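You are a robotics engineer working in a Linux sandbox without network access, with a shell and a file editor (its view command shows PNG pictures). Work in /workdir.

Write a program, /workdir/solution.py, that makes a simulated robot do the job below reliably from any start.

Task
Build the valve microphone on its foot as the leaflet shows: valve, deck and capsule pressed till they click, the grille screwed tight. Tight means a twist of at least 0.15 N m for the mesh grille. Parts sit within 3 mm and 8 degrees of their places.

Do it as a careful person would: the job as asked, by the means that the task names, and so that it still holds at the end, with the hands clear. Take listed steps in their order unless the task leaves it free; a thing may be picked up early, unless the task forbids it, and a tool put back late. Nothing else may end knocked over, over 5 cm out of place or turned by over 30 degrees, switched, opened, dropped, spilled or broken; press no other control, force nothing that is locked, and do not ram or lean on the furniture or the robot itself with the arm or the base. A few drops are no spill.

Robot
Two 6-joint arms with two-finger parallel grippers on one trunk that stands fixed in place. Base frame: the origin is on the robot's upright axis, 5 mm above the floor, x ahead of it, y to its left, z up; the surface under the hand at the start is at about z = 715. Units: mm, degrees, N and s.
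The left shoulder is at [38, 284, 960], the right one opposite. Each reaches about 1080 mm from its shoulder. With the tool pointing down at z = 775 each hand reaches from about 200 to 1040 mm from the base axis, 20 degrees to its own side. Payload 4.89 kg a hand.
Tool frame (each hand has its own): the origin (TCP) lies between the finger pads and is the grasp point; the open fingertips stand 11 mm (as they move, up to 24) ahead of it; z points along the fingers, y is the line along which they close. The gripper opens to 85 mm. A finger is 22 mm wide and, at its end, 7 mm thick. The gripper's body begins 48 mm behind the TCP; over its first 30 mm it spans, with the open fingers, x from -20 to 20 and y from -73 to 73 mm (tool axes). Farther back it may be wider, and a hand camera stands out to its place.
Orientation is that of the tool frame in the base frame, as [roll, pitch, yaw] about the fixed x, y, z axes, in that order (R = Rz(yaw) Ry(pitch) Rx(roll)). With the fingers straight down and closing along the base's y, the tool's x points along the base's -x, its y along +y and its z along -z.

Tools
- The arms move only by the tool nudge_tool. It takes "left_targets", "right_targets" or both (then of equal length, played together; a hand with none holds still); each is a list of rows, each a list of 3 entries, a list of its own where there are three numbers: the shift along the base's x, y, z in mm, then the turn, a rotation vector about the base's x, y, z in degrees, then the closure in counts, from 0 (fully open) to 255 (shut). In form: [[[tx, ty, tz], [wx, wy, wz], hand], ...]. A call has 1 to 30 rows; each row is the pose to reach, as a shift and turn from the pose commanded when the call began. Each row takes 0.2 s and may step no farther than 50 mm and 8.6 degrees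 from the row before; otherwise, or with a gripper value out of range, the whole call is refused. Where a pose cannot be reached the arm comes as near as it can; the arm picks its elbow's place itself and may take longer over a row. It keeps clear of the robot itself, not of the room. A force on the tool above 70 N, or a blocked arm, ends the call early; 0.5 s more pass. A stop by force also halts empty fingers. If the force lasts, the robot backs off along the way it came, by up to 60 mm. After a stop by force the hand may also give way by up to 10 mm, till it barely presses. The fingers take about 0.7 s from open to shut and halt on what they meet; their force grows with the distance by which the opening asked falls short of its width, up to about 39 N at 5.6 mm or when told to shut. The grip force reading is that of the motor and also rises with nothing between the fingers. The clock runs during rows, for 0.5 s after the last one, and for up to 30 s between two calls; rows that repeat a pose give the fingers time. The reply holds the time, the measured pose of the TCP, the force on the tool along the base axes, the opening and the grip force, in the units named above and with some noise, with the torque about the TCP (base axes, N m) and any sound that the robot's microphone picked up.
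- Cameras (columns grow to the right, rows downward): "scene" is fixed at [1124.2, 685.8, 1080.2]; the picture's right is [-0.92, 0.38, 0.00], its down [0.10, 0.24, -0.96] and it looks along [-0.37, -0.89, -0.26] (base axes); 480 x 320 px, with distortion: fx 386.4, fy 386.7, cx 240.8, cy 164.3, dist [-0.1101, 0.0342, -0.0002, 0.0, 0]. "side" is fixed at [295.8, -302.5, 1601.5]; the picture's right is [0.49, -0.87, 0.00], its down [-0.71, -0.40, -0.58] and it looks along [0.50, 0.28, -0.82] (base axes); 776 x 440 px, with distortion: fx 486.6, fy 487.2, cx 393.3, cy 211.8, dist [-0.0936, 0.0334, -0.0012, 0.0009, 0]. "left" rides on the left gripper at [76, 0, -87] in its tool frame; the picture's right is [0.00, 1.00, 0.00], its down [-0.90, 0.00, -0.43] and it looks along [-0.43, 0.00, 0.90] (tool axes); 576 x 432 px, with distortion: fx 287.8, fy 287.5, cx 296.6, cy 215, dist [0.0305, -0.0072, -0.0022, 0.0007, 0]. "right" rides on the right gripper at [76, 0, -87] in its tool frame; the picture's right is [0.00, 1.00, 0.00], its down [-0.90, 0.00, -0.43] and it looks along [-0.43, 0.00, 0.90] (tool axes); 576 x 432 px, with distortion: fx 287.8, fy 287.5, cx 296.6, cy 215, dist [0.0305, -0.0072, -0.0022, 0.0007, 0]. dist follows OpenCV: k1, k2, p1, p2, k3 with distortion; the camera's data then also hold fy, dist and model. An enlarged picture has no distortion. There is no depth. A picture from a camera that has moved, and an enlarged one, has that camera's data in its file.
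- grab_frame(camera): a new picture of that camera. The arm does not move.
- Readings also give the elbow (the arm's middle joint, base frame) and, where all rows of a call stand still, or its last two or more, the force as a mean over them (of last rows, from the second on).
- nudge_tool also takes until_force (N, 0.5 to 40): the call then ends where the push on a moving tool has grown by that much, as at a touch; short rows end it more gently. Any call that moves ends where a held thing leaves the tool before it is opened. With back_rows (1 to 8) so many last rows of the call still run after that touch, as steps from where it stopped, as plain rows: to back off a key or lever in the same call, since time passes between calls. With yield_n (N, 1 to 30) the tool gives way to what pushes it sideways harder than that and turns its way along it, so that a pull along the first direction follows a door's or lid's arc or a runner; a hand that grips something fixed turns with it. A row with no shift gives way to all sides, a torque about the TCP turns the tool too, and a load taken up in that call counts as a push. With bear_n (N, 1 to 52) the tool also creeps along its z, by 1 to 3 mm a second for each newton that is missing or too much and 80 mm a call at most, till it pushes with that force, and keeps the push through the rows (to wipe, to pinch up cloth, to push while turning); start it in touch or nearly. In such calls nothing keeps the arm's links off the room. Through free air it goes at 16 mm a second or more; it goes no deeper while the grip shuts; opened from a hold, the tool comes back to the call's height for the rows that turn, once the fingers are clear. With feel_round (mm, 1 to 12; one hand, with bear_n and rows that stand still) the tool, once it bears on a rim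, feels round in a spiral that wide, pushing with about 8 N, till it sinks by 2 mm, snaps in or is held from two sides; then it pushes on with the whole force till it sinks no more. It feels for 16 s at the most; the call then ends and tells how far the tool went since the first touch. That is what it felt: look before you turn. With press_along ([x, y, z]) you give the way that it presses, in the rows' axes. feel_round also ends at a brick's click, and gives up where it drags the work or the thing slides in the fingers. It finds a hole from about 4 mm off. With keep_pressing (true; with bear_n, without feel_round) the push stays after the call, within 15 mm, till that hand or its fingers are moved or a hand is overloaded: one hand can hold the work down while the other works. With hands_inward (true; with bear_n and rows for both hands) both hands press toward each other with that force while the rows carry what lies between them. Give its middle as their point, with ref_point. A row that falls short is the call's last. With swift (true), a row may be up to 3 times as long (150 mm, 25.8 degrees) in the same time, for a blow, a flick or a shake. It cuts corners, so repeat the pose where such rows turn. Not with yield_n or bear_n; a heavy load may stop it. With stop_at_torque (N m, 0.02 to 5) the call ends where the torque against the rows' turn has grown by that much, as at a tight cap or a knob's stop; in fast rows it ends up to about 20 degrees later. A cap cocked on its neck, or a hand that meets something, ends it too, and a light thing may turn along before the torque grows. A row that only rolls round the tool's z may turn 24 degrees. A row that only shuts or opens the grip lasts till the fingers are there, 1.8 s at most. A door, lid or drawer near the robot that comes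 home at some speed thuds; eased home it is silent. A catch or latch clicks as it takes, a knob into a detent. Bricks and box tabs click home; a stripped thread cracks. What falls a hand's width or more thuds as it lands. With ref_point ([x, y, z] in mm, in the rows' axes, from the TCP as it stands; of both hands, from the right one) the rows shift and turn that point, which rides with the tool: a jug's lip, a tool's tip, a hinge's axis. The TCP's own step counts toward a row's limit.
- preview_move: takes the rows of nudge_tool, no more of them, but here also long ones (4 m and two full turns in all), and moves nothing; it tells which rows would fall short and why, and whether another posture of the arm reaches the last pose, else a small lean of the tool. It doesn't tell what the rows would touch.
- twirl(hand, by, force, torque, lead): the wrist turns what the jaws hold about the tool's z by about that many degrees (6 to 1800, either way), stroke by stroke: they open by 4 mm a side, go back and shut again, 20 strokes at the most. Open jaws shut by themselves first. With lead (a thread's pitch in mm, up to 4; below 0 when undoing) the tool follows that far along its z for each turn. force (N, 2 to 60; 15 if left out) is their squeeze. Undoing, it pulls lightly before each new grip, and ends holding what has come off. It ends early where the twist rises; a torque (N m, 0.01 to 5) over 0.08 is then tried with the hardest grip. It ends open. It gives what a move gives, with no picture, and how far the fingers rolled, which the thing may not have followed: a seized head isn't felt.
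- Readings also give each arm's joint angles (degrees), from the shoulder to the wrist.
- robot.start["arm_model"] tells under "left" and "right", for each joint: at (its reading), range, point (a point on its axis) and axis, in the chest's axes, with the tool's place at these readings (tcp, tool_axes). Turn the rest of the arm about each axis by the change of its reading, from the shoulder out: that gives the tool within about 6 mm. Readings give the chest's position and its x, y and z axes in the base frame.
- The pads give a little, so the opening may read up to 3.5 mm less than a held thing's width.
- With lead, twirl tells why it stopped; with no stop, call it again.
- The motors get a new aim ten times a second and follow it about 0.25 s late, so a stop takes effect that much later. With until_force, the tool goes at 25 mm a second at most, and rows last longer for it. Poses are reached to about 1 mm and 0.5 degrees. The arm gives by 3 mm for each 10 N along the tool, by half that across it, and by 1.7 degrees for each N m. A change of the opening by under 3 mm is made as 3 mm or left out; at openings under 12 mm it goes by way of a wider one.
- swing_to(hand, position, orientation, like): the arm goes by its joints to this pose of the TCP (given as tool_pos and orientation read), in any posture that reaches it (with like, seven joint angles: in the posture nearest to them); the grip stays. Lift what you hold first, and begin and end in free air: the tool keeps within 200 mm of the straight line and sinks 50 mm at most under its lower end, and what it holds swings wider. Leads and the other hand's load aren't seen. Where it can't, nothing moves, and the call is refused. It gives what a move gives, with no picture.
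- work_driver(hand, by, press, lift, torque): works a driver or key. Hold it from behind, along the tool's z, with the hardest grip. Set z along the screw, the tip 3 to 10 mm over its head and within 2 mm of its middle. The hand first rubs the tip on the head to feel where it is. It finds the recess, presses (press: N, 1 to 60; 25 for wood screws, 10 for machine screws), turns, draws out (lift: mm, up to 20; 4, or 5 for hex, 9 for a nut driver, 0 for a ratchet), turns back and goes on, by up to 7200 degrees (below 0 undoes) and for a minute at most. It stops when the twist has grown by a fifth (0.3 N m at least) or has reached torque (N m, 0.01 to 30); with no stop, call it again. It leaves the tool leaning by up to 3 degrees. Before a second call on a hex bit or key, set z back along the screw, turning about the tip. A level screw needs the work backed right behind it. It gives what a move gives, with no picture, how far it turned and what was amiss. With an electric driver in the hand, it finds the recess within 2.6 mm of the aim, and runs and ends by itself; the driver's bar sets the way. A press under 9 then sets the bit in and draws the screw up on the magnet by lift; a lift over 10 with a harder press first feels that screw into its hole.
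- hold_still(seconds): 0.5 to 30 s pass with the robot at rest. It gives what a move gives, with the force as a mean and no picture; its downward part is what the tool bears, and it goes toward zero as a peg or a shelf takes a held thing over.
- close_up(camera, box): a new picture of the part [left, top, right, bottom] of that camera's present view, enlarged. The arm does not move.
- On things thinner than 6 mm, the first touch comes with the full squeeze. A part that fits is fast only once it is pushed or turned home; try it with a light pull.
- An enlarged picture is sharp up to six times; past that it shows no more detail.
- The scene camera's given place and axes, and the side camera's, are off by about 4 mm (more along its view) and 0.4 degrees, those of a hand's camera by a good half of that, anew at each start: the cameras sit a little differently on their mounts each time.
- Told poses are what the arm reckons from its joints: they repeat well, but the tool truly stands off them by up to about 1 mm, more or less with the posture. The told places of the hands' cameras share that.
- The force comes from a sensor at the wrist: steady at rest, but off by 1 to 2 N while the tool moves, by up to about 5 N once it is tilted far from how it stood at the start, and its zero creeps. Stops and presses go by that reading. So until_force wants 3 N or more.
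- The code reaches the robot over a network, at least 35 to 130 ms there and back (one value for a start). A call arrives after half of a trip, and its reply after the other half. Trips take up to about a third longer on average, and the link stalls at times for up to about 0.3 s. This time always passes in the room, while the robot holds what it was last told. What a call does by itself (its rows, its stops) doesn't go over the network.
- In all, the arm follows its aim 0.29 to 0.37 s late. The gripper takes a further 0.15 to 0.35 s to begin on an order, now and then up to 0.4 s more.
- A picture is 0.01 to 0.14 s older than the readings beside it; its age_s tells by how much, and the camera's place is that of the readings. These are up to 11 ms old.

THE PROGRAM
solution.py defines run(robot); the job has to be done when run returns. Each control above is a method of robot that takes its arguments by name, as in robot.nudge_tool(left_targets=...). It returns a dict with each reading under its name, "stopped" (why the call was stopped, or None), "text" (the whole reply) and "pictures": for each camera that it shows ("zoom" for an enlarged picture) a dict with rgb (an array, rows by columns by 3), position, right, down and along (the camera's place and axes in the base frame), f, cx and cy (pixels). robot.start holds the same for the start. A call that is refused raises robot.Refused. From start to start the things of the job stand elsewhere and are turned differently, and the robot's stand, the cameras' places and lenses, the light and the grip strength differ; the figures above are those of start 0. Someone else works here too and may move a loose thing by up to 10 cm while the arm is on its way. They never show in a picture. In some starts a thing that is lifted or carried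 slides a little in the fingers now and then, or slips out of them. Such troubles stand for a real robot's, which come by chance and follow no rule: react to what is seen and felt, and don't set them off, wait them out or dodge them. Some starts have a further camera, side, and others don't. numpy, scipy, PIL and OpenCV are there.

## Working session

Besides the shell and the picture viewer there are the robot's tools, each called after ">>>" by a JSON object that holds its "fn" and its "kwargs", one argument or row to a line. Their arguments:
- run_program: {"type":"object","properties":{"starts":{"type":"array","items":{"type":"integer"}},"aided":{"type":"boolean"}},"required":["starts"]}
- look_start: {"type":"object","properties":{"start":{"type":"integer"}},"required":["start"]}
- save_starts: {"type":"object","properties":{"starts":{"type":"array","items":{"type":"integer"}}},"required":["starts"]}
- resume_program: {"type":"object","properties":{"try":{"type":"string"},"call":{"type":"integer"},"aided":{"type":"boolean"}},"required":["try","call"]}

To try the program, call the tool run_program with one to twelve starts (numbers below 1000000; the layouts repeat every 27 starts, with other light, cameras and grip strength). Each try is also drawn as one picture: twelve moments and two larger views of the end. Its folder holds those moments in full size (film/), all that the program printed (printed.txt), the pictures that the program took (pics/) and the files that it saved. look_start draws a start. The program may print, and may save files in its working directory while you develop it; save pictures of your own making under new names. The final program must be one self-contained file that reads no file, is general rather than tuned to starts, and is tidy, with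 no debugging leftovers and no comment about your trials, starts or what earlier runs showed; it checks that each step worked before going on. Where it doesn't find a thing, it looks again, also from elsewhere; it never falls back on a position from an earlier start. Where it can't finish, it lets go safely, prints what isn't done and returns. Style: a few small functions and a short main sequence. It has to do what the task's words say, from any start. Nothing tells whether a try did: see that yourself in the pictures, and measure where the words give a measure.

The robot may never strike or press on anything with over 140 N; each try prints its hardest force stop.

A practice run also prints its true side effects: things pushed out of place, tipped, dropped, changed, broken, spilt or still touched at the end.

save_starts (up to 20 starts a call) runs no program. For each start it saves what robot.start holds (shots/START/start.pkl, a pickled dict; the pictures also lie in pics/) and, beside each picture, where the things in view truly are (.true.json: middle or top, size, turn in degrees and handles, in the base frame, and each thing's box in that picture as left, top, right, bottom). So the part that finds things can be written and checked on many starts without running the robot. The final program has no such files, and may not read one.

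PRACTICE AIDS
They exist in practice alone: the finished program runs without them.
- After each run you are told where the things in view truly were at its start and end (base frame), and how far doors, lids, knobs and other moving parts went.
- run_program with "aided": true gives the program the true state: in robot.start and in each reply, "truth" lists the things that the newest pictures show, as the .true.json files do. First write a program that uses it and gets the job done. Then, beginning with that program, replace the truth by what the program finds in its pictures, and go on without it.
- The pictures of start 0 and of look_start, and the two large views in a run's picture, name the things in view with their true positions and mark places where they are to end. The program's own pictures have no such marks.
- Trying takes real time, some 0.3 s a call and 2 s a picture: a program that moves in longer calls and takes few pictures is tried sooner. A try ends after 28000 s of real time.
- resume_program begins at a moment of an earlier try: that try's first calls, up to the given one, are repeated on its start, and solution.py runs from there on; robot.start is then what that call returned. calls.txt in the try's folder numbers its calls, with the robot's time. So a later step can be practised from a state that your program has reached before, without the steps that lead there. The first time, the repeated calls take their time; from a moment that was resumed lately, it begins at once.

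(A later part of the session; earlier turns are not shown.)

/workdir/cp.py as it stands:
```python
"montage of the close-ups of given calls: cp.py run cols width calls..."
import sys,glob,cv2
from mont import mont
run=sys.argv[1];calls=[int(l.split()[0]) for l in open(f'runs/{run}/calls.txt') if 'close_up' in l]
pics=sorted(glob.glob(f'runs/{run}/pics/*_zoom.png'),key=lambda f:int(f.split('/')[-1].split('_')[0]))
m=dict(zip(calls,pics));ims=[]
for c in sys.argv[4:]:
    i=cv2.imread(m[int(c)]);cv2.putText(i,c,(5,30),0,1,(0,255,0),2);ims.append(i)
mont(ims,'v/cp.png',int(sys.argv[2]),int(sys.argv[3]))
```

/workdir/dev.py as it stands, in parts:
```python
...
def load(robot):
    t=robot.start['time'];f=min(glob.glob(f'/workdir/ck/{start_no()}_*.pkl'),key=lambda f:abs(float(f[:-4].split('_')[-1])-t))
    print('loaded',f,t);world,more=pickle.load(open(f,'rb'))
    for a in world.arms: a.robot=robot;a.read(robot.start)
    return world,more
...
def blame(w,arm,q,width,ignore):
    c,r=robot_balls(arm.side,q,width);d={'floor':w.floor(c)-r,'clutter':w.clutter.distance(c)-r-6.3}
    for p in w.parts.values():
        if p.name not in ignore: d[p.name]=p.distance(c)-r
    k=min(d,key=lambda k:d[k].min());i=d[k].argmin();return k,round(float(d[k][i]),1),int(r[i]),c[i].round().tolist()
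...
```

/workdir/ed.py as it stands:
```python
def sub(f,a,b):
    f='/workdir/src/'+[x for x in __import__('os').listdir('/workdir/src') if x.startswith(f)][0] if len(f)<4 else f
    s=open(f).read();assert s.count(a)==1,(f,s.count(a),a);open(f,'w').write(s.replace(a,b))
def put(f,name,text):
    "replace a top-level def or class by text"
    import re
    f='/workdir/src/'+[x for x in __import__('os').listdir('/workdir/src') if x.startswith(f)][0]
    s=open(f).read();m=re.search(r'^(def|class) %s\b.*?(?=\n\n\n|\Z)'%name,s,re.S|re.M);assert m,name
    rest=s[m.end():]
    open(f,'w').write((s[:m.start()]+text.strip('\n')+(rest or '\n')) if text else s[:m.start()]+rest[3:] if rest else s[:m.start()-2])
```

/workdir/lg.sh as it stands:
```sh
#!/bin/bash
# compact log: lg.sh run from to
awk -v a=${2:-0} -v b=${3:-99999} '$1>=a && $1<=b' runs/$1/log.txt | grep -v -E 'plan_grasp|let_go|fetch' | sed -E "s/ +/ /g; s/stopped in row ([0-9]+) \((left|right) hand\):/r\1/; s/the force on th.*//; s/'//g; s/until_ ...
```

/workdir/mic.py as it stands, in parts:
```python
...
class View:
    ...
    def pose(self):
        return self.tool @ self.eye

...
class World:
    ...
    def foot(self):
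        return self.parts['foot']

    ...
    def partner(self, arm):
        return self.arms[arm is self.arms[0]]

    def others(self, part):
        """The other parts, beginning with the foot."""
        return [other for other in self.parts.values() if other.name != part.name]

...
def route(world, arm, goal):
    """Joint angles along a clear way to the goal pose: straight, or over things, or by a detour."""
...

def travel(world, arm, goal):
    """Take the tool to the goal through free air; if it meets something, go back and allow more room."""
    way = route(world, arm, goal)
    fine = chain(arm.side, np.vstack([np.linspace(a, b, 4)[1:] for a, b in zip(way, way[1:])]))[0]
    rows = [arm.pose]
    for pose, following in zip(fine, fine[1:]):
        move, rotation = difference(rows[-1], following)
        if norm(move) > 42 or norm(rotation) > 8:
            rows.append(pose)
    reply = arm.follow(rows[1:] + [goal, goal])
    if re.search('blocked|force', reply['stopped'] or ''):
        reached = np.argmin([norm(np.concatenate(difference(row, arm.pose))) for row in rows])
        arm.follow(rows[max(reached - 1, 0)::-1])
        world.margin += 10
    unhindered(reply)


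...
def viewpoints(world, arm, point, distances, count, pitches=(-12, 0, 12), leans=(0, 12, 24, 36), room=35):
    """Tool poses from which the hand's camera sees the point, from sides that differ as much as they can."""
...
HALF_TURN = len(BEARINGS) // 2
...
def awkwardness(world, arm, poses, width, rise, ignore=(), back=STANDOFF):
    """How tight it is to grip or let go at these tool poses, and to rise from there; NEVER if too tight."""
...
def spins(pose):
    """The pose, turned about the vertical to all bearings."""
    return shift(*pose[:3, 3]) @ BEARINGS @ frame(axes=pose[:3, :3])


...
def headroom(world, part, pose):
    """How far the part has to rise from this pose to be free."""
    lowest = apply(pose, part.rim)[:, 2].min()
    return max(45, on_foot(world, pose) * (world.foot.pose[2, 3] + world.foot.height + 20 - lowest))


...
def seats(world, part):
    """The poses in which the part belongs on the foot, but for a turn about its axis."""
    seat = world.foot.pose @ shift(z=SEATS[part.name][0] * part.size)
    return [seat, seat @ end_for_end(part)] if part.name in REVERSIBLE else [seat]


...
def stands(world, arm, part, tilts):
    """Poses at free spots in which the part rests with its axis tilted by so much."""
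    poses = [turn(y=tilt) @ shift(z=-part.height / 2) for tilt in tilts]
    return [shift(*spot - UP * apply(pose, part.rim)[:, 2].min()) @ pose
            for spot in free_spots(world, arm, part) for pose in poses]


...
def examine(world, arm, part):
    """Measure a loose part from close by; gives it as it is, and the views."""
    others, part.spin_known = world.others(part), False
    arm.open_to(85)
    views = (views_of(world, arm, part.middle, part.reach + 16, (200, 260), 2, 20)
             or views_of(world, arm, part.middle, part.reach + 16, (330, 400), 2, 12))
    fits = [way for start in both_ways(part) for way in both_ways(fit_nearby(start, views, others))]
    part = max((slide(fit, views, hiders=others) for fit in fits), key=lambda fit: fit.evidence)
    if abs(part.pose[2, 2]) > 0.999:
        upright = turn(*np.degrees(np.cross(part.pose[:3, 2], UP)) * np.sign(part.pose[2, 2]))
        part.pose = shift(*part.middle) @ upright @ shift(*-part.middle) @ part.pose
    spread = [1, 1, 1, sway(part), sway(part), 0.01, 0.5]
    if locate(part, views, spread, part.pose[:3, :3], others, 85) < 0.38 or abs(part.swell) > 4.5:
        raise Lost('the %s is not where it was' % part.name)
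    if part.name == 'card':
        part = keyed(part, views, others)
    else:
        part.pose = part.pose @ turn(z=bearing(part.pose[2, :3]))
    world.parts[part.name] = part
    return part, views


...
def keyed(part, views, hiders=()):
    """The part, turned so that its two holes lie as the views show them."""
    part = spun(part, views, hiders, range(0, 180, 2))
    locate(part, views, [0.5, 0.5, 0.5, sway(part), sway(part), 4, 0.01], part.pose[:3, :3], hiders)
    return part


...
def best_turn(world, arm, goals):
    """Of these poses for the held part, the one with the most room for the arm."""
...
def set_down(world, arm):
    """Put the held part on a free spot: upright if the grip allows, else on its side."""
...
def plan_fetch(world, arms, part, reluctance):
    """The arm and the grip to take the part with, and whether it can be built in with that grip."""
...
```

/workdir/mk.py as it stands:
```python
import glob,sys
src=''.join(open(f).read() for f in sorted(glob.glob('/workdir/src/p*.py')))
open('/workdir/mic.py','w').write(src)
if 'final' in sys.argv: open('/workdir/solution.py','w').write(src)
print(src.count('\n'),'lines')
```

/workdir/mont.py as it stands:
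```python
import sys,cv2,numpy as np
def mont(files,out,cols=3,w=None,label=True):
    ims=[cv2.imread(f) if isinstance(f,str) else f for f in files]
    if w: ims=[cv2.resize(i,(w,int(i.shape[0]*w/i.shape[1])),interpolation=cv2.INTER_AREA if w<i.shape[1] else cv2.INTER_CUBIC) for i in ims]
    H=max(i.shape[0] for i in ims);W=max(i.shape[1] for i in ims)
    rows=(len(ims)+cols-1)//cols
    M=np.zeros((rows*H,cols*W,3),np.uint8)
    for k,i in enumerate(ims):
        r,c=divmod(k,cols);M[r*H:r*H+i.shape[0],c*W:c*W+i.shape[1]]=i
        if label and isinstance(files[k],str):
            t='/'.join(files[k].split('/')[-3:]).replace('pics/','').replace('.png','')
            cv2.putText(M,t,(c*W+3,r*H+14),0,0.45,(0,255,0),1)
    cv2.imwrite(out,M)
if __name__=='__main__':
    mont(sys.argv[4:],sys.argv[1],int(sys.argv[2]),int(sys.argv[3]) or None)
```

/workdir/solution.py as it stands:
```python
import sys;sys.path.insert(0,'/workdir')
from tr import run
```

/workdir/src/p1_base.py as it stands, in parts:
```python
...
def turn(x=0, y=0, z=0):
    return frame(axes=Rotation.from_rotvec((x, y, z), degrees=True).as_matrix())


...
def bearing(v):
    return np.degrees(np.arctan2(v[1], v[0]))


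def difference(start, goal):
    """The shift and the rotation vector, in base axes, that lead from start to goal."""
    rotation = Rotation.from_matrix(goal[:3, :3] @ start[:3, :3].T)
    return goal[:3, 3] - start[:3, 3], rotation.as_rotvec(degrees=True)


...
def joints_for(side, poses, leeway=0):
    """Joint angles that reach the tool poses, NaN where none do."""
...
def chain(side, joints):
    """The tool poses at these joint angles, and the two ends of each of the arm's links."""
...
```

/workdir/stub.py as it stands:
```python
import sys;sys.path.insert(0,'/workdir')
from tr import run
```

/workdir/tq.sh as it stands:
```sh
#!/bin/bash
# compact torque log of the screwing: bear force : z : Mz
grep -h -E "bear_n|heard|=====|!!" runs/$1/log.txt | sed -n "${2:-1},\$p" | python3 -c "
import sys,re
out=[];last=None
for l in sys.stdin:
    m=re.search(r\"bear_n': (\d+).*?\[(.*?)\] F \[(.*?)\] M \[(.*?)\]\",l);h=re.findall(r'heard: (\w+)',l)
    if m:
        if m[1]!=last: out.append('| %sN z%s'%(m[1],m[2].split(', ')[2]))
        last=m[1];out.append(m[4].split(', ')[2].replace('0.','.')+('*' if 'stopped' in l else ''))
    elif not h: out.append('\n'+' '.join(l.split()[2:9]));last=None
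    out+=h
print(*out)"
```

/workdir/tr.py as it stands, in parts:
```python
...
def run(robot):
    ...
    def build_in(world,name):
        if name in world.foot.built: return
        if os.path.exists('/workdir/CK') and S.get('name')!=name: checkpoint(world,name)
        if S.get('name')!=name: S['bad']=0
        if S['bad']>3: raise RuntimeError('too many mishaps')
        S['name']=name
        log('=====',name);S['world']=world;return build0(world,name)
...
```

```bash
cd /workdir && cat > t40.py <<'E'
from dev import *
import sys
w=pickle.load(open(sys.argv[1],'rb'));arm=w.builder
goals=[pose for seat in seats(w,arm.part) for pose in spins(seat)]
poses=np.array(goals)@inv(arm.held)
c=awkwardness(w,arm,poses,arm.width+2,headroom(w,arm.part,goals[0]))
for k in range(0,48,2):
    q=joints_for(arm.side,poses[k]);q2=joints_for(arm.side,poses[k],360)
    print(k,round(c[k]),q2.round(), blame(w,arm,q,arm.width+13,['deck']) if not np.isnan(q).any() else '')
print(w.partner(arm).pose[:3,3])
E
python3 t40.py runs/098_start52/w259.pkl; for s in 25 53 47; do echo "== $s"; n=$(grep -E "bear_n|heard|=====|!!" runs/098_start$s/log.txt | grep -n "===== grille" | head -1 | cut -d: -f1); ./tq.sh 098_start$s $n | cut -c1-1300; done
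```

```text
0 1000 [ 19.  74.   9.  84.  97. -83.] 
2 1000 [ 19.  70.  19.  91.  97. -68.] ('foot', 14.0, 3, [833.0, -36.0, 865.0])
4 10 [ 19.  68.  24.  96.  96. -52.] ('foot', 11.4, 3, [889.0, -11.0, 864.0])
6 6 [ 19.  66.  27.  99.  94. -37.] ('foot', 10.2, 3, [886.0, -7.0, 864.0])
8 5 [ 20.  65.  29. 101.  93. -22.] ('foot', 10.0, 3, [841.0, -47.0, 864.0])
10 5 [ 20.  65.  29. 102.  91.  -6.] ('foot', 10.9, 3, [844.0, -50.0, 863.0])
12 5 [ 21.  66.  28. 101.  89.   9.] ('foot', 12.6, 3, [850.0, -54.0, 863.0])
14 6 [22. 67. 26. 99. 87. 25.] ('foot', 15.8, 3, [870.0, 5.0, 865.0])
16 1000 [22. 69. 22. 96. 85. 40.] ('foot', 19.3, 3, [861.0, 5.0, 865.0])
18 1000 [22. 71. 16. 91. 84. 55.] ('foot', 23.3, 3, [853.0, 4.0, 865.0])
20 1000 [23. 79.  0. 81. 83. 71.] 
22 1000 [23. 79.  0. 79. 83. 86.] 
24 1000 [ 23.  79.   0.  77.  83. 101.] 
26 1000 [ 22.  79.   0.  75.  83. 116.] 
28 1000 [ 22.  78.   0.  74.  84. 131.] 
30 1000 [ 22.  78.   0.  72.  86. 145.] 
32 1000 [ 21.  78.   0.  71.  88. 160.] 
34 1000 [ 21.  78.   0.  71.  89. 174.] 
36 1000 [  20.   78.    0.   71.   91. -171.] 
38 1000 [  20.   78.    0.   72.   93. -157.] 
40 1000 [  19.   78.    0.   73.   95. -143.] 
42 1000 [  19.   78.    0.   74.   96. -128.] 
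44 1000 [  19.   78.    0.   76.   97. -113.] 
46 1000 [ 19.  79.   0.  78.  97. -98.] 
[ 399.9 -350.1 1100.4]
== 25

===== grille thud 
!! Lost the grille slipped out of 
===== grille | 12N z938.8 -.03 .01 -.01 .02 -.02 .02 .0 .01 -.01 .0 .0 .01 -.01 .03 -.01 .03 -.01 .03 -.02 .01 .0 .0 -.02 .03 -.02 .0 .0 -.01 -.01 .01 -.02 .01 -.01 .01 -.01 .02 .0 -.01* | 14N z919.9 .14 .13 .14 .07 .15 .15 -.01 .12 .13 .15 .15 .16 .15 .05 .03 .01 | 7N z919.4 .13 | 14N z918.9 .08 .14 .2 .37 
===== foam
== 53

===== grille | 9N z911.2 .03 | 12N z948.1 -.01 .01 .0 .03 .0 .02 -.01 .03 -.01 .03 .0 -.01* | 14N z928.7 .07 .13 .14 .16 .17 .16 .18 .19 .14 -.09 .0 .0 .13 .08 .11 .15 .2 .2 .07 .06 .12 .1 .14 .14 .17 .18 .09 .12 .11 .14 .07 .11 .17 .19 .06 .13 .11 .16 .11 .08 .12 .03 .16 .15 .13 .12 .1 .11 .14 .06 .13 .11 .14 .11 .11 .13 .14 .13 .13 .18 .1 .07 .09 .21 .18 pop snap .19 .21 .2 .21 .22 .23 .17 .14 .08 .08 .1 .09 .14 .21 .47 
===== foam
== 47

===== grille | 9N z913.4 -.01 pop | 12N z945.0 .0 .02 -.06 -.06 snap -.02 -.03 -.06 -.04 -.01 .02 | 5N z923.4 .02 
!! Trouble the deck came loose under 
===== grille | 12N z944.9 .0 .02 .02 .03 .01 .02 .03 .02 .0 .01* | 14N z924.6 -.02 -.09 -.08 -.08 .11 .13 .13 .14 .13 .13 .15 .15 .16 .14 .16 .16 .17 .17 .25 .29 .28 .17 .2 .22 .3 .39 
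===== foam 
!! Lost the foam is not on 
===== foam
```

```bash
cd /workdir && cat > t41.py <<'E'
from dev import *
w=pickle.load(open('runs/098_start49/w501.pkl','rb'));arm=w.builder
w2=pickle.load(open('runs/098_start49/w511.pkl','rb'))
print(arm.pose[:3,3],arm.joints,'->',w2.builder.pose[:3,3],w2.builder.joints)
arm.width=85
P=viewpoints(w,arm,w.foot.middle,[400],3)
for p in P: print(p[:3,3],joints_for(arm.side,p))
for a,b in zip(P,P[1:]):
    arm.pose=a;way=route(w,arm,b)
    fine = chain(arm.side, np.vstack([np.linspace(a, b, 4)[1:] for a, b in zip(way, way[1:])]))[0]
    rows = [arm.pose]
    for pose, following in zip(fine, fine[1:]):
        move, rotation = difference(rows[-1], following)
        if norm(move) > 42 or norm(rotation) > 8: rows.append(pose)
    print(len(rows))
    d=[norm(r[:3,3]-(820.1,-380.6,1107.8)) for r in rows]
    if min(d)<40:
        for k,r in enumerate(rows):
            if d[k]<120: q=joints_for(arm.side,r,360);print(k,r[:3,3],q.round(1),blame(w,arm,q,85,[]))
E
python3 t41.py; awk '$1>=503 && $1<=513' runs/098_start49/calls.txt; grep -h blocked runs/0[89]*/log.txt | cut -c1-170
```

```text
[ 680.72 -145.05  810.62] [ 14.17  36.27  96.24 139.53  85.41  32.79] -> [ 850.2 -381.6 1101.8] [  -9.85   52.28   18.06   62.54   99.28 -130.78]
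[ 722.01 -329.01 1101.41] [ -7.66  13.79  85.9  114.15 100.58  70.51]
[ 850.3  -381.6  1102.26] [  -9.82   52.35   17.84   62.44   99.19 -130.45]
[ 643.98 -354.61 1061.66] [ -11.81   -0.54  118.5   152.23  101.8  -128.16]
25
0 [ 722.01 -329.01 1101.41] [ -7.7  13.8  85.9 114.2 100.6  70.5] ('clutter', 46.7, 64, [469.0, -466.0, 1320.0])
1 [ 731.19 -331.48 1104.06] [ -7.7  15.3  83.2 112.1 100.5  62.5] ('clutter', 49.7, 46, [554.0, -500.0, 1312.0])
2 [ 740.08 -333.93 1106.49] [ -7.8  16.9  80.5 110.  100.5  54.4] ('clutter', 43.7, 64, [464.0, -467.0, 1330.0])
3 [ 748.67 -336.36 1108.7 ] [ -7.9  18.4  77.7 107.9 100.4  46.4] ('clutter', 49.7, 64, [532.0, -477.0, 1327.0])
4 [ 756.97 -338.78 1110.69] [ -8.   20.   75.  105.9 100.4  38.4] ('clutter', 43.7, 64, [459.0, -467.0, 1337.0])
5 [ 764.95 -341.19 1112.45] [ -8.1  21.5  72.3 103.8 100.3  30.3] ('clutter', 40.2, 64, [441.0, -465.0, 1340.0])
6 [ 772.62 -343.57 1113.99] [ -8.2  23.   69.6 101.7 100.2  22.3] ('clutter', 41.5, 64, [452.0, -467.0, 1341.0])
7 [ 779.96 -345.93 1115.31] [ -8.3  24.6  66.8  99.7 100.2  14.2] ('clutter', 39.7, 64, [434.0, -465.0, 1341.0])
8 [ 786.98 -348.26 1116.4 ] [ -8.4  26.1  64.1  97.6 100.1   6.2] ('clutter', 40.2, 64, [444.0, -467.0, 1341.0])
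9 [ 793.66 -350.57 1117.27] [ -8.4  27.7  61.4  95.5 100.1  -1.8] ('clutter', 39.7, 64, [426.0, -465.0, 1339.0])
10 [ 799.99 -352.84 1117.92] [ -8.5  29.2  58.7  93.5 100.   -9.9] ('clutter', 40.2, 64, [436.0, -467.0, 1337.0])
11 [ 805.98 -355.08 1118.35] [ -8.6  30.8  55.9  91.4 100.  -17.9] ('clutter', 41.5, 64, [445.0, -469.0, 1335.0])
12 [ 811.62 -357.29 1118.56] [ -8.7  32.3  53.2  89.3  99.9 -25.9] ('clutter', 39.7, 64, [427.0, -467.0, 1330.0])
13 [ 816.89 -359.46 1118.56] [ -8.8  33.8  50.5  87.3  99.9 -34. ] ('clutter', 40.2, 64, [436.0, -469.0, 1327.0])
14 [ 821.8  -361.59 1118.34] [ -8.9  35.4  47.8  85.2  99.8 -42. ] ('clutter', 37.4, 64, [473.0, -475.0, 1327.0])
15 [ 826.33 -363.67 1117.9 ] [ -9.   36.9  45.1  83.1  99.7 -50.1] ('clutter', 39.7, 64, [425.0, -468.0, 1316.0])
16 [ 830.49 -365.71 1117.25] [ -9.   38.5  42.3  81.1  99.7 -58.1] ('clutter', 39.7, 64, [434.0, -470.0, 1311.0])
17 [ 834.27 -367.7  1116.39] [ -9.1  40.   39.6  79.   99.6 -66.1] ('clutter', 37.4, 64, [470.0, -477.0, 1311.0])
18 [ 837.67 -369.64 1115.33] [ -9.2  41.6  36.9  76.9  99.6 -74.2] ('clutter', 39.7, 64, [533.0, -488.0, 1318.0])
19 [ 840.67 -371.53 1114.05] [ -9.3  43.1  34.2  74.8  99.5 -82.2] ('clutter', 34.1, 64, [458.0, -476.0, 1296.0])
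20 [ 843.28 -373.36 1112.58] [ -9.4  44.6  31.4  72.8  99.5 -90.3] ('clutter', 37.4, 64, [466.0, -478.0, 1290.0])
21 [ 845.5  -375.14 1110.9 ] [ -9.5  46.2  28.7  70.7  99.4 -98.3] ('clutter', 31.7, 64, [446.0, -475.0, 1277.0])
22 [ 847.31 -376.85 1109.03] [  -9.6   47.7   26.    68.6   99.4 -106.3] ('clutter', 31.7, 64, [453.0, -477.0, 1270.0])
23 [ 848.71 -378.5  1106.97] [  -9.6   49.3   23.3   66.6   99.3 -114.4] ('clutter', 34.1, 64, [460.0, -479.0, 1263.0])
24 [ 849.71 -380.09 1104.71] [  -9.7   50.8   20.6   64.5   99.2 -122.4] ('clutter', 30.2, 64, [440.0, -476.0, 1247.0])
7
0 [ 850.3  -381.6  1102.26] [  -9.8   52.4   17.8   62.4   99.2 -130.4] ('clutter', 31.7, 64, [446.0, -478.0, 1239.0])
1 [ 851.03 -384.75 1109.14] [ -10.2   42.5   36.7   79.2   99.7 -130. ] ('clutter', 29.7, 64, [427.0, -477.0, 1290.0])
2 [ 832.24 -384.26 1109.39] [ -10.6   32.6   55.5   96.   100.2 -129.6] ('clutter', 28.2, 64, [567.0, -505.0, 1328.0])
3 [ 793.95 -379.81 1102.64] [ -10.9   22.5   74.7  113.2  100.7 -129.2] ('clutter', 20.3, 64, [444.0, -485.0, 1324.0])
4 [ 753.81 -373.85 1093.03] [ -11.2   14.9   89.   125.9  101.  -128.8] ('clutter', 18.4, 46, [538.0, -528.0, 1276.0])
5 [ 715.17 -367.47 1082.63] [ -11.5    8.9  100.5  136.2  101.3 -128.6] ('clutter', 20.3, 64, [443.0, -488.0, 1266.0])
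503 752.5 s nudge_tool
504 754.0 s nudge_tool
505 755.4 s nudge_tool
506 757.9 s nudge_tool
507 757.9 s close_up
508 763.8 s nudge_tool
509 763.8 s close_up
510 765.2 s nudge_tool
511 766.6 s nudge_tool
512 767.5 s nudge_tool
513 768.4 s nudge_tool
   4  448.5  > r {'until_force': 6} [1042.8, -151.7, 773.3] F [0.0, -1.3, 0.5] M [0.16, 0.01, 0.04] w 40.0 stopped in row 4 (right hand): the arm was blocked (forearm on 
 148  237.6   > r {} [608.4, -171.6, 1136.5] F [-0.4, -0.5, 0.0] M [0.08, -0.05, -0.01] w 32.0 stopped in row 14 (right hand): the arm was blocked; the commanded pose is 
 149  240.7   !! Trouble stopped in row 14 (right hand): the arm was blocked; the commanded pose is now the measured one 
  31   31.0   > r {} [479.3, -465.0, 1024.5] F [0.5, 0.4, 0.3] M [-0.03, 0.09, 0.01] w 85.1 stopped in row 2 (right hand): the arm was blocked (forearm on something outsi
  31   31.0   !! Trouble stopped in row 2 (right hand): the arm was blocked (forearm on something outside); the commanded pose is now the measured one 
  64   62.4   > r {} [474.3, -451.4, 1023.8] F [-0.3, -0.4, 0.3] M [0.08, -0.04, 0.03] w 85.1 stopped in row 2 (right hand): the arm was blocked (forearm on something out
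  64   62.4   !! Trouble stopped in row 2 (right hand): the arm was blocked (forearm on something outside); the commanded pose is now the measured one 
  97   94.1   > r {} [469.8, -435.5, 1023.0] F [0.2, -0.4, 0.3] M [0.08, 0.03, 0.01] w 85.1 stopped in row 2 (right hand): the arm was blocked (forearm on something outsi
  97   94.1   !! Trouble stopped in row 2 (right hand): the arm was blocked (forearm on something outside); the commanded pose is now the measured one 
 130  124.9   > r {} [477.4, -414.5, 1023.3] F [0.3, 0.0, 0.0] M [0.02, 0.03, 0.0] w 85.1 stopped in row 2 (right hand): the arm was blocked (forearm on something outside
 130  124.9   !! Trouble stopped in row 2 (right hand): the arm was blocked (forearm on something outside); the commanded pose is now the measured one 
 163  156.4   > r {} [467.1, -411.4, 1022.3] F [0.8, -0.5, 0.0] M [0.09, 0.1, 0.01] w 85.1 stopped in row 2 (right hand): the arm was blocked (forearm on something outsid
 163  156.4   !! Trouble stopped in row 2 (right hand): the arm was blocked (forearm on something outside); the commanded pose is now the measured one 
 510  765.2   > r {} [820.1, -380.6, 1107.8] F [-0.2, -0.5, 0.3] M [0.03, -0.04, -0.05] w 85.3 stopped in row 5 (right hand): the arm was blocked; the commanded pose is n
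 511  766.6   !! Trouble stopped in row 5 (right hand): the arm was blocked; the commanded pose is now the measured one 
```

```bash
cd /workdir && W=130 ./lg.sh 098_start47 680 720 | grep -v fit_nearby; echo; W=130 ./lg.sh 098_start22 460 530 | grep -v fit_nearby; echo; W=130 ./lg.sh 098_start47 500 560 | grep -B8 -A2 pop
```

```text
 682 1229.6 insert left
 682 1229.6 lower left
 686 1233.8 fit#184 check_foot foot 1 0.83 [1.2 -2.03 0.03] [0. -0. 0.05] sw 0.26
 689 1235.2 fit#185 check_foot foot 1 0.87 [-0.23 -0.29 0.01] [0. -0. -0.02] sw 0.35
 691 1238.2 > l {uf: 4} [875.2,205.8,955.5] F [0.1,-0.3,-0.1] M [0.07,0.02,0.01] w 49.6 r4 
 695 1244.8 check_seat left foam 37.50
 696 1244.8 fit#186 check_seat foam 1 0.11 [1.02 -0.49 -2.21] [-0.11 0.15 -0.] sw -0.14
 701 1256.1 fit#188 check_seat foam 3 0.14 [1.45 1.48 -4.36] [-0.89 -0.82 0.] sw -0.17
 701 1256.1 !! Lost the foam is not on the foot 
 701 1256.1 empty_hands
 705 1261.4 find_parts

 460 800.3 insert right
 460 800.3 lower right
 464 804.6 fit#168 check_foot foot 1 0.75 [0.46 -0.4 0.02] [0. 0. -0.01] sw 0.14
 467 806.1 fit#169 check_foot foot 1 0.77 [-0.14 0.17 0.] [0. 0. 0.] sw 0.14
 469 809.2 > r {uf: 4} [807.7,-308.5,957.1] F [-1.1,-1.0,1.4] M [0.21,-0.11,0.06] w 49.6 r5 the force on t
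 471 812.0 > r {uf: 4} [807.8,-308.0,954.0] F [-0.3,-1.5,1.1] M [0.24,-0.11,0.05] w 56.9 r4 the force on t
 473 815.2 check_seat right foam 37.50
 474 815.2 fit#170 check_seat foam 1 0.61 [0.16 -1.36 -1.32] [2.41 0.79 -0.] sw -0.29
 474 815.2 press right foam
 477 823.6 > r {uf: 4} [807.3,-307.9,973.8] F [-1.1,-0.1,0.9] M [0.05,-0.17,0.01] w 0.0 r21 the force on 
 478 826.4 > r {bear_n: 7} [807.8,-308.3,973.4] F [-1.4,1.9,6.3] M [0.13,-0.13,0.03] w 0.0 
 479 829.1 > r {bear_n: 5} [807.8,-308.5,973.2] F [-1.4,1.7,4.4] M [0.13,-0.12,0.02] w 0.0 
 481 832.3 check_seat right foam 2.50
 482 832.3 fit#171 check_seat foam 1 0.70 [0.46 -0.54 1.7] [3.36 1.04 0.] sw -0.09
 487 845.0 fit#173 check_seat foam 3 0.61 [0.4 -1.25 0.62] [4.68 1.12 -0.] sw 0.29
 487 845.0 = 0.00
 487 845.0 empty_hands
 491 850.6 ===== foam
 491 850.6 examine right foam
 496 862.6 fit#179 examine foam 2 0.84 [0. 0. 0.02] [-0.01 0. -0.] sw -0.26
 496 862.6 pick right foam grip(tilt 8 cost 8) 1.00
 500 873.5 fit#180 pick foam 1 0.81 [0.06 -0.51 -0.09] [0.13 -0.08 -0.] sw -0.30
 500 873.5 fit#182 pick foam 3 0.71 [-0.11 -0.26 -0.43] [0.17 -0.13 0.] sw -0.17
 505 883.6 insert right
 505 883.6 lower right
 509 886.5 fit#183 check_foot foot 1 0.74 [0.26 -0.26 0.02] [0. 0. -0.09] sw 0.32
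 512 887.9 fit#184 check_foot foot 1 0.76 [-0.03 -0.17 0.] [0. 0. -0.01] sw 0.32
 516 894.8 > r {uf: 4} [807.7,-308.1,940.3] F [-1.3,-0.9,0.1] M [0.14,-0.15,0.05] w 57.1 r8 the force on t
 518 897.8 check_seat right foam 37.50
 519 897.8 fit#185 check_seat foam 1 0.83 [-0.78 -0.68 -0.93] [0.28 -0.02 0.] sw -0.25
 519 897.8 check_seat right foam 2.50
 520 897.8 fit#186 check_seat foam 1 0.82 [0.01 -0.11 0.18] [0.05 0.01 0.] sw -0.19
 520 897.8 empty_hands

 511 829.1 fit#168 fit_in_hand grille 1 0.61 [-1.07 -0.04 0.07] [0.09 -0.15 0.] sw 0.16
 512 829.1 fit#169 check_foot foot 1 0.75 [-0.53 -0.09 -0.08] [0. -0. -0.02] sw -0.44
 514 831.1 fit#170 fit_in_hand grille 1 0.60 [-0.03 0.04 0.02] [0.04 -0.07 -0.] sw 0.19
 514 831.1 fit#171 fit_in_hand grille 1 0.60 [-0.03 0.03 0.02] [0.06 -0.06 -0.] sw 0.19
 515 831.1 fit#172 check_foot foot 1 0.85 [0.36 -0.18 0.09] [0. 0. -0.02] sw -0.02
 517 834.0 > l {uf: 4} [868.3,207.7,917.6] F [0.0,0.6,-0.9] M [-0.06,-0.12,-0.04] w 45.6 r4 
 518 835.4 > l {uf: 9} [868.0,207.5,917.4] F [-0.4,0.1,-0.6] M [-0.03,-0.18,-0.01] w 45.6 r4 
 519 836.9 > l {uf: 9} [868.0,207.4,917.5] F [0.5,0.4,-0.5] M [-0.04,-0.21,0.0] w 45.6 r4 
 520 854.3 > heard: pop l {bear_n: 9,feel_round: 1.5} [869.1,207.8,913.4] F [-0.6,0.3,5.0] M [-0.04,-0.31,-0.01] w 45.6 
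 521 855.9 > l {uf: 9} [868.8,207.6,912.1] F [0.3,-0.2,-2.1] M [0.01,-0.2,0.02] w 45.6 r5 
 527 864.9 check_seat left grille 9.00
```

```bash
cd /workdir && grep -E "^ 69[1-4]" runs/098_start47/log.txt | cut -c1-200; awk '$1>=670 && $1<=702 && $4=="close_up"{printf "%s ",$1}' runs/098_start47/calls.txt; awk '$1>=450 && $1<=490 && $4=="close_up"{printf "%s ",$1}' runs/098_start22/calls.txt; python3 cp.py 098_start47 4 380 677 681 685 688 696 699 701; cp v/cp.png v/a.png; python3 cp.py 098_start22 4 380 459 463 466 474; python3 -c "
import cv2,numpy as np
cv2.imwrite('v/a.png',np.vstack([cv2.imread('v/a.png'),cv2.imread('v/cp.png')]))"
```

```text
 691 1238.2    > l {'until_force': 4} [875.2, 205.8, 955.5] F [0.1, -0.3, -0.1] M [0.07, 0.02, 0.01] w 49.6 stopped in row 4 (left hand): the force on th
 693 1241.9   let_go left
670 673 677 681 685 686 688 689 696 698 701 452 455 459 463 464 466 467 474 482 484 487 Traceback (most recent call last):
  File "/workdir/cp.py", line 8, in <module>
    i=cv2.imread(m[int(c)]);cv2.putText(i,c,(5,30),0,1,(0,255,0),2);ims.append(i)
                 ~^^^^^^^^
KeyError: 699
```

View /workdir/v/a.png

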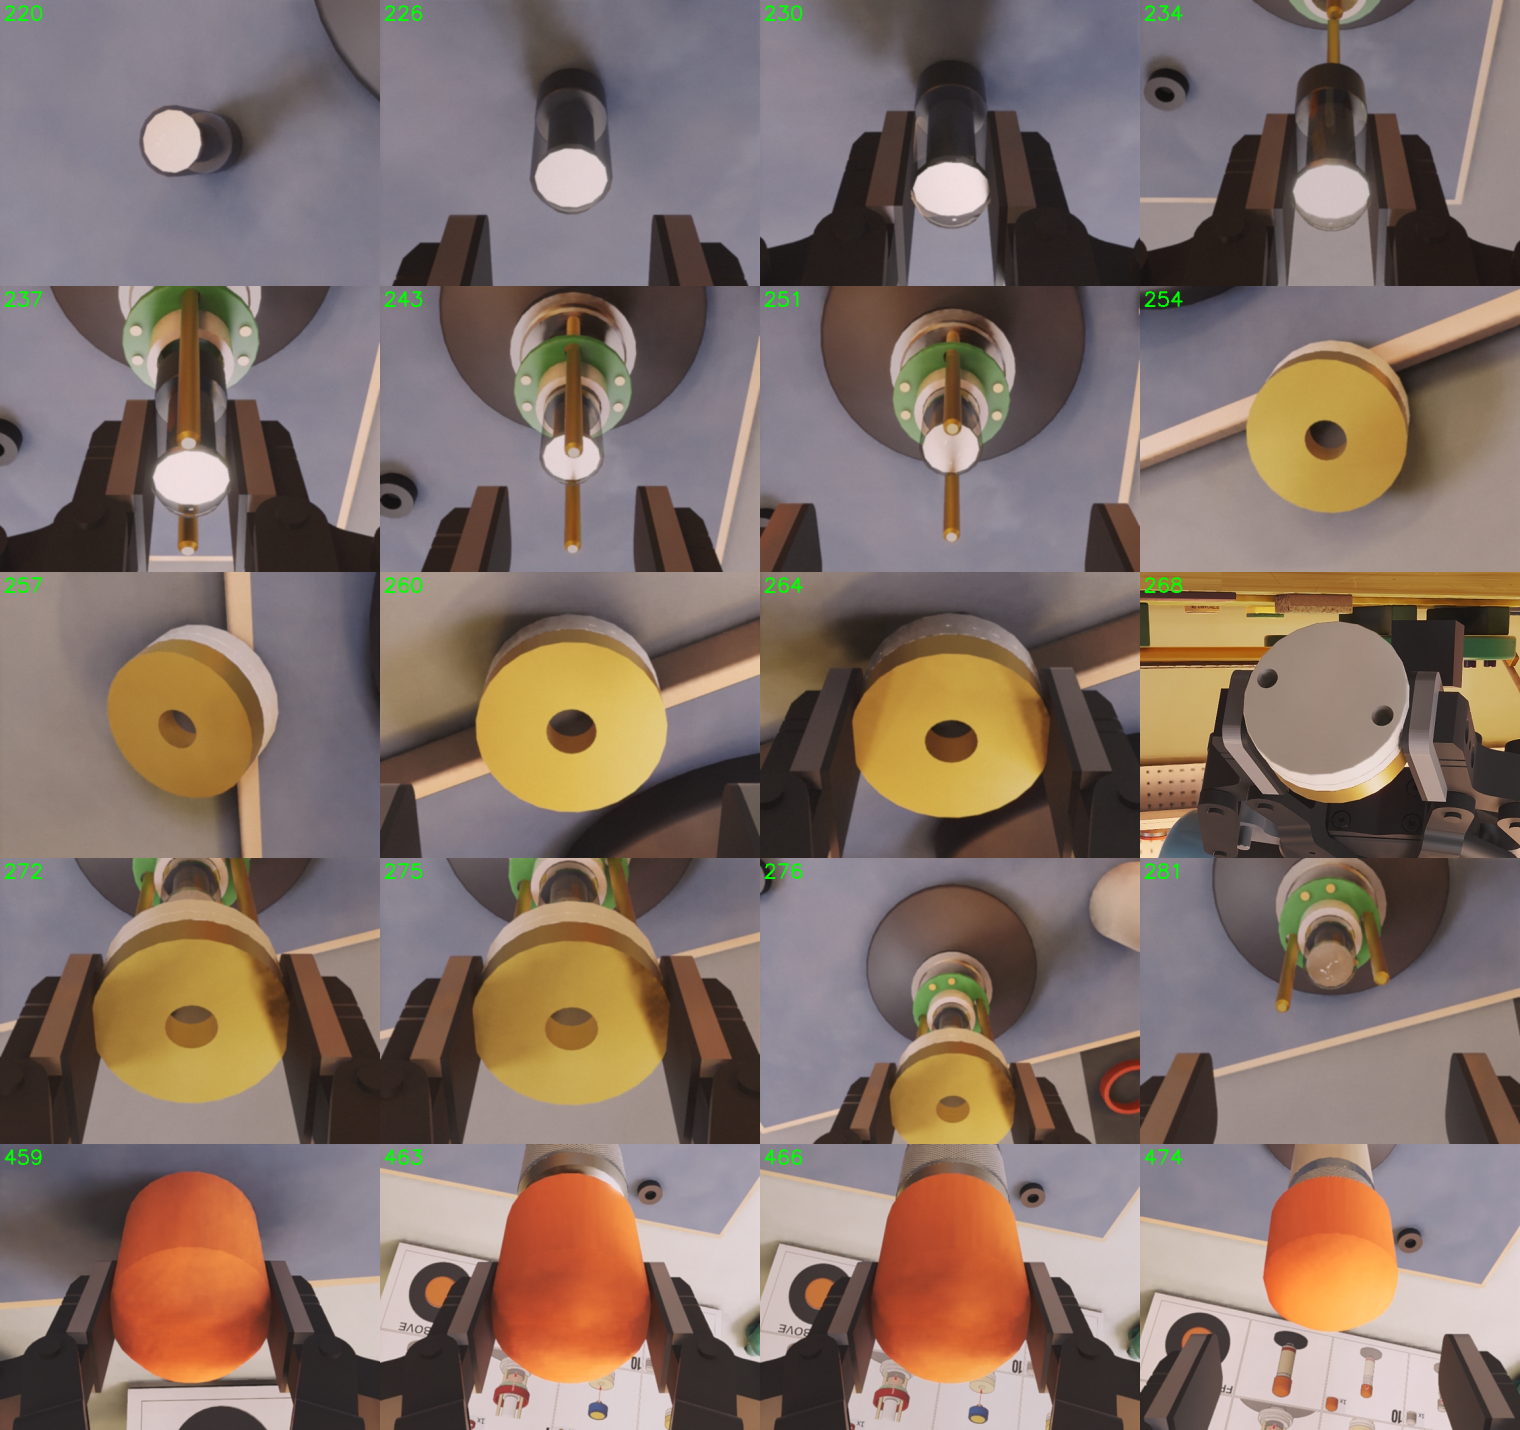

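```bash
cd /workdir && python3 cp.py 098_start47 3 330 681 685 688 696 698 701; W=130 ./lg.sh 098_start47 705 830 | grep -v fit_nearby | head -20
```

```text
 705 1261.4 find_parts
 779 1313.8 = 1.00
 779 1313.8 ===== foam
 779 1313.8 examine left foam
 784 1327.7 fit#194 examine foam 2 0.80 [-0.01 -0. -0.04] [-0.02 0.05 0.] sw 0.29
 784 1327.7 pick left foam grip(tilt 15 cost 12) 1.00
 787 1335.2 fit#195 pick foam 1 0.74 [-0.34 0.56 0.42] [-0.07 0.09 -0.] sw 0.19
 787 1335.2 fit#197 pick foam 3 0.62 [0.01 0.05 0.07] [0.09 0.12 -0.] sw 0.21
 792 1344.2 insert left
 792 1344.2 lower left
 796 1347.5 fit#198 check_foot foot 1 0.78 [0.2 0.56 -0.01] [-0. 0. 0.02] sw 0.26
 799 1349.0 fit#199 check_foot foot 1 0.81 [-0.12 -0.06 0.01] [-0. 0. -0.03] sw 0.36
 803 1355.7 > l {uf: 4} [874.4,206.1,941.5] F [-0.4,0.0,-0.4] M [0.0,-0.05,0.04] w 55.6 r9 
 805 1358.6 check_seat left foam 37.50
 806 1358.6 fit#200 check_seat foam 1 0.74 [0.93 -0.22 -1.47] [-0.24 0.43 0.] sw 0.03
 806 1358.6 check_seat left foam 2.50
 807 1358.6 fit#201 check_seat foam 1 0.73 [0.17 0.05 0.02] [-0. 0.07 0.] sw 0.18
 807 1358.6 empty_hands
```

View /workdir/v/cp.png

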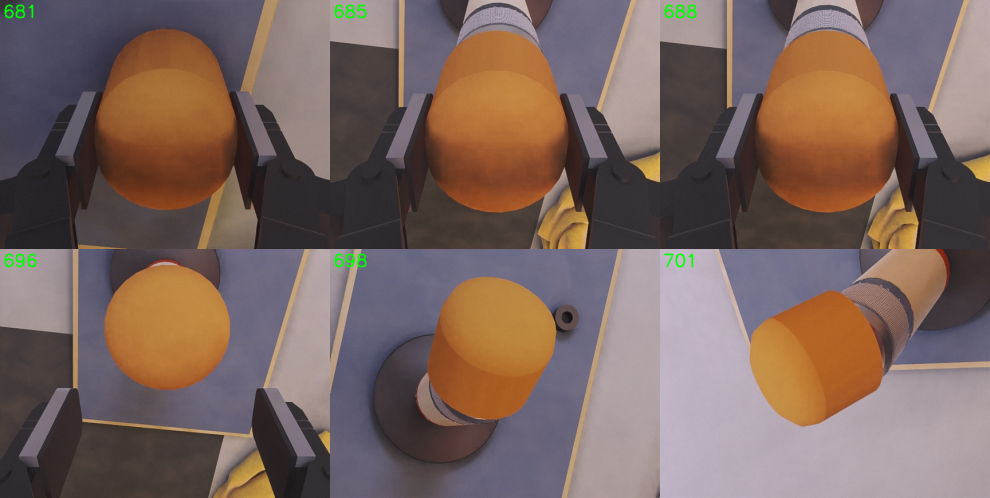

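```bash
cd /workdir && python3 - <<'E'
from ed import *
sub('p5','''def travel(world, arm, goal):
    """Take the tool to the goal through free air; if it meets something, go back and allow more room."""
    way = route(world, arm, goal)
    fine = chain(arm.side, np.vstack([np.linspace(a, b, 4)[1:] for a, b in zip(way, way[1:])]))[0]
    rows = [arm.pose]
    for pose, following in zip(fine, fine[1:]):
        move, rotation = difference(rows[-1], following)
        if norm(move) > 42 or norm(rotation) > 8:
            rows.append(pose)
    reply''','''def waypoints(arm, way):
    """Tool poses along these joint angles, as far apart as the arm can follow in one row."""
    joints = np.vstack([way[0], *(np.linspace(a, b, 4)[1:] for a, b in zip(way, way[1:]))])
    poses, kept = chain(arm.side, joints)[0], [0]
    for k in range(1, len(poses) - 1):
        move, rotation = difference(poses[kept[-1]], poses[k + 1])
        if norm(move) > 42 or norm(rotation) > 8 or abs(joints[k + 1] - joints[kept[-1]]).max() > 11:
            kept.append(k)
    return list(poses[kept])


def travel(world, arm, goal):
    """Take the tool to the goal through free air; if it meets something, go back and allow more room."""
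    rows = waypoints(arm, route(world, arm, goal))
    reply''')
sub('p9',"""    others, part.spin_known = world.others(part), False
""","""    others, spin_known, part.spin_known = world.others(part), part.spin_known, False
""")
sub('p9',"""        part = keyed(part, views, others)
    else:
        part.pose = part.pose @ turn(z=bearing(part.pose[2, :3]))
""","""        part = keyed(part, views, others)
    elif spin_known and part.pose[2, 2] > 0.999:
        part.spin_known = True
    else:
        part.pose = part.pose @ turn(z=bearing(part.pose[2, :3]))
""")
E
sed -i "s/S\['bad'\]>3/S['bad']>7/" tr.py
python3 mk.py; python3 - <<'E'
from dev import *
w=pickle.load(open('runs/098_start49/w501.pkl','rb'));arm=w.builder;arm.width=85
P=viewpoints(w,arm,w.foot.middle,[400],3);arm.pose=P[1]
r=waypoints(arm,route(w,arm,P[2]));print(len(r),abs(r[0]-arm.pose).max());print(np.diff(joints_for(arm.side,np.array(r+[P[2]]),9),axis=0)[:,2])
arm.pose=P[1];print(len(waypoints(arm,route(w,arm,P[1]))))
# the deck, put down with a known spin
w=pickle.load(open('runs/098_start52/w260.pkl','rb'));arm=w.builder;d=arm.part;arm.part=None
for a in range(0,180,30):
    d.pose=stands(w,arm,d,(0,))[0]@turn(z=a)
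    _,g,final=plan_fetch(w,[arm],d,25)
    arm.part,arm.held,arm.width=d,inv(g.pose),g.width-1
    try: best_turn(w,arm,[p for s in seats(w,d) for p in spins(s)[::HALF_TURN]]);ok=1
    except NoWay: ok=0
    arm.part=None;print(a,d.spin_known,g.kind,round(g.cost),final,ok)
E
```

```text
1886 lines
10 9.902123565552756e-11
[10.64 10.64 10.64 10.64 10.64 10.64 10.64 10.64  9.82  5.73]
1
0 True ('deck', 3) 10 True 1
30 True ('deck', 3) 10 True 1
60 True ('deck', 3) 10 True 1
90 True ('deck', 3) 11 True 1
120 True ('deck', 3) 11 True 1
150 True ('deck', 3) 11 True 1
```

```bash
cd /workdir && cp stub.py solution.py && cp src/*.py bak/c14/
```

```text
(no output)
```

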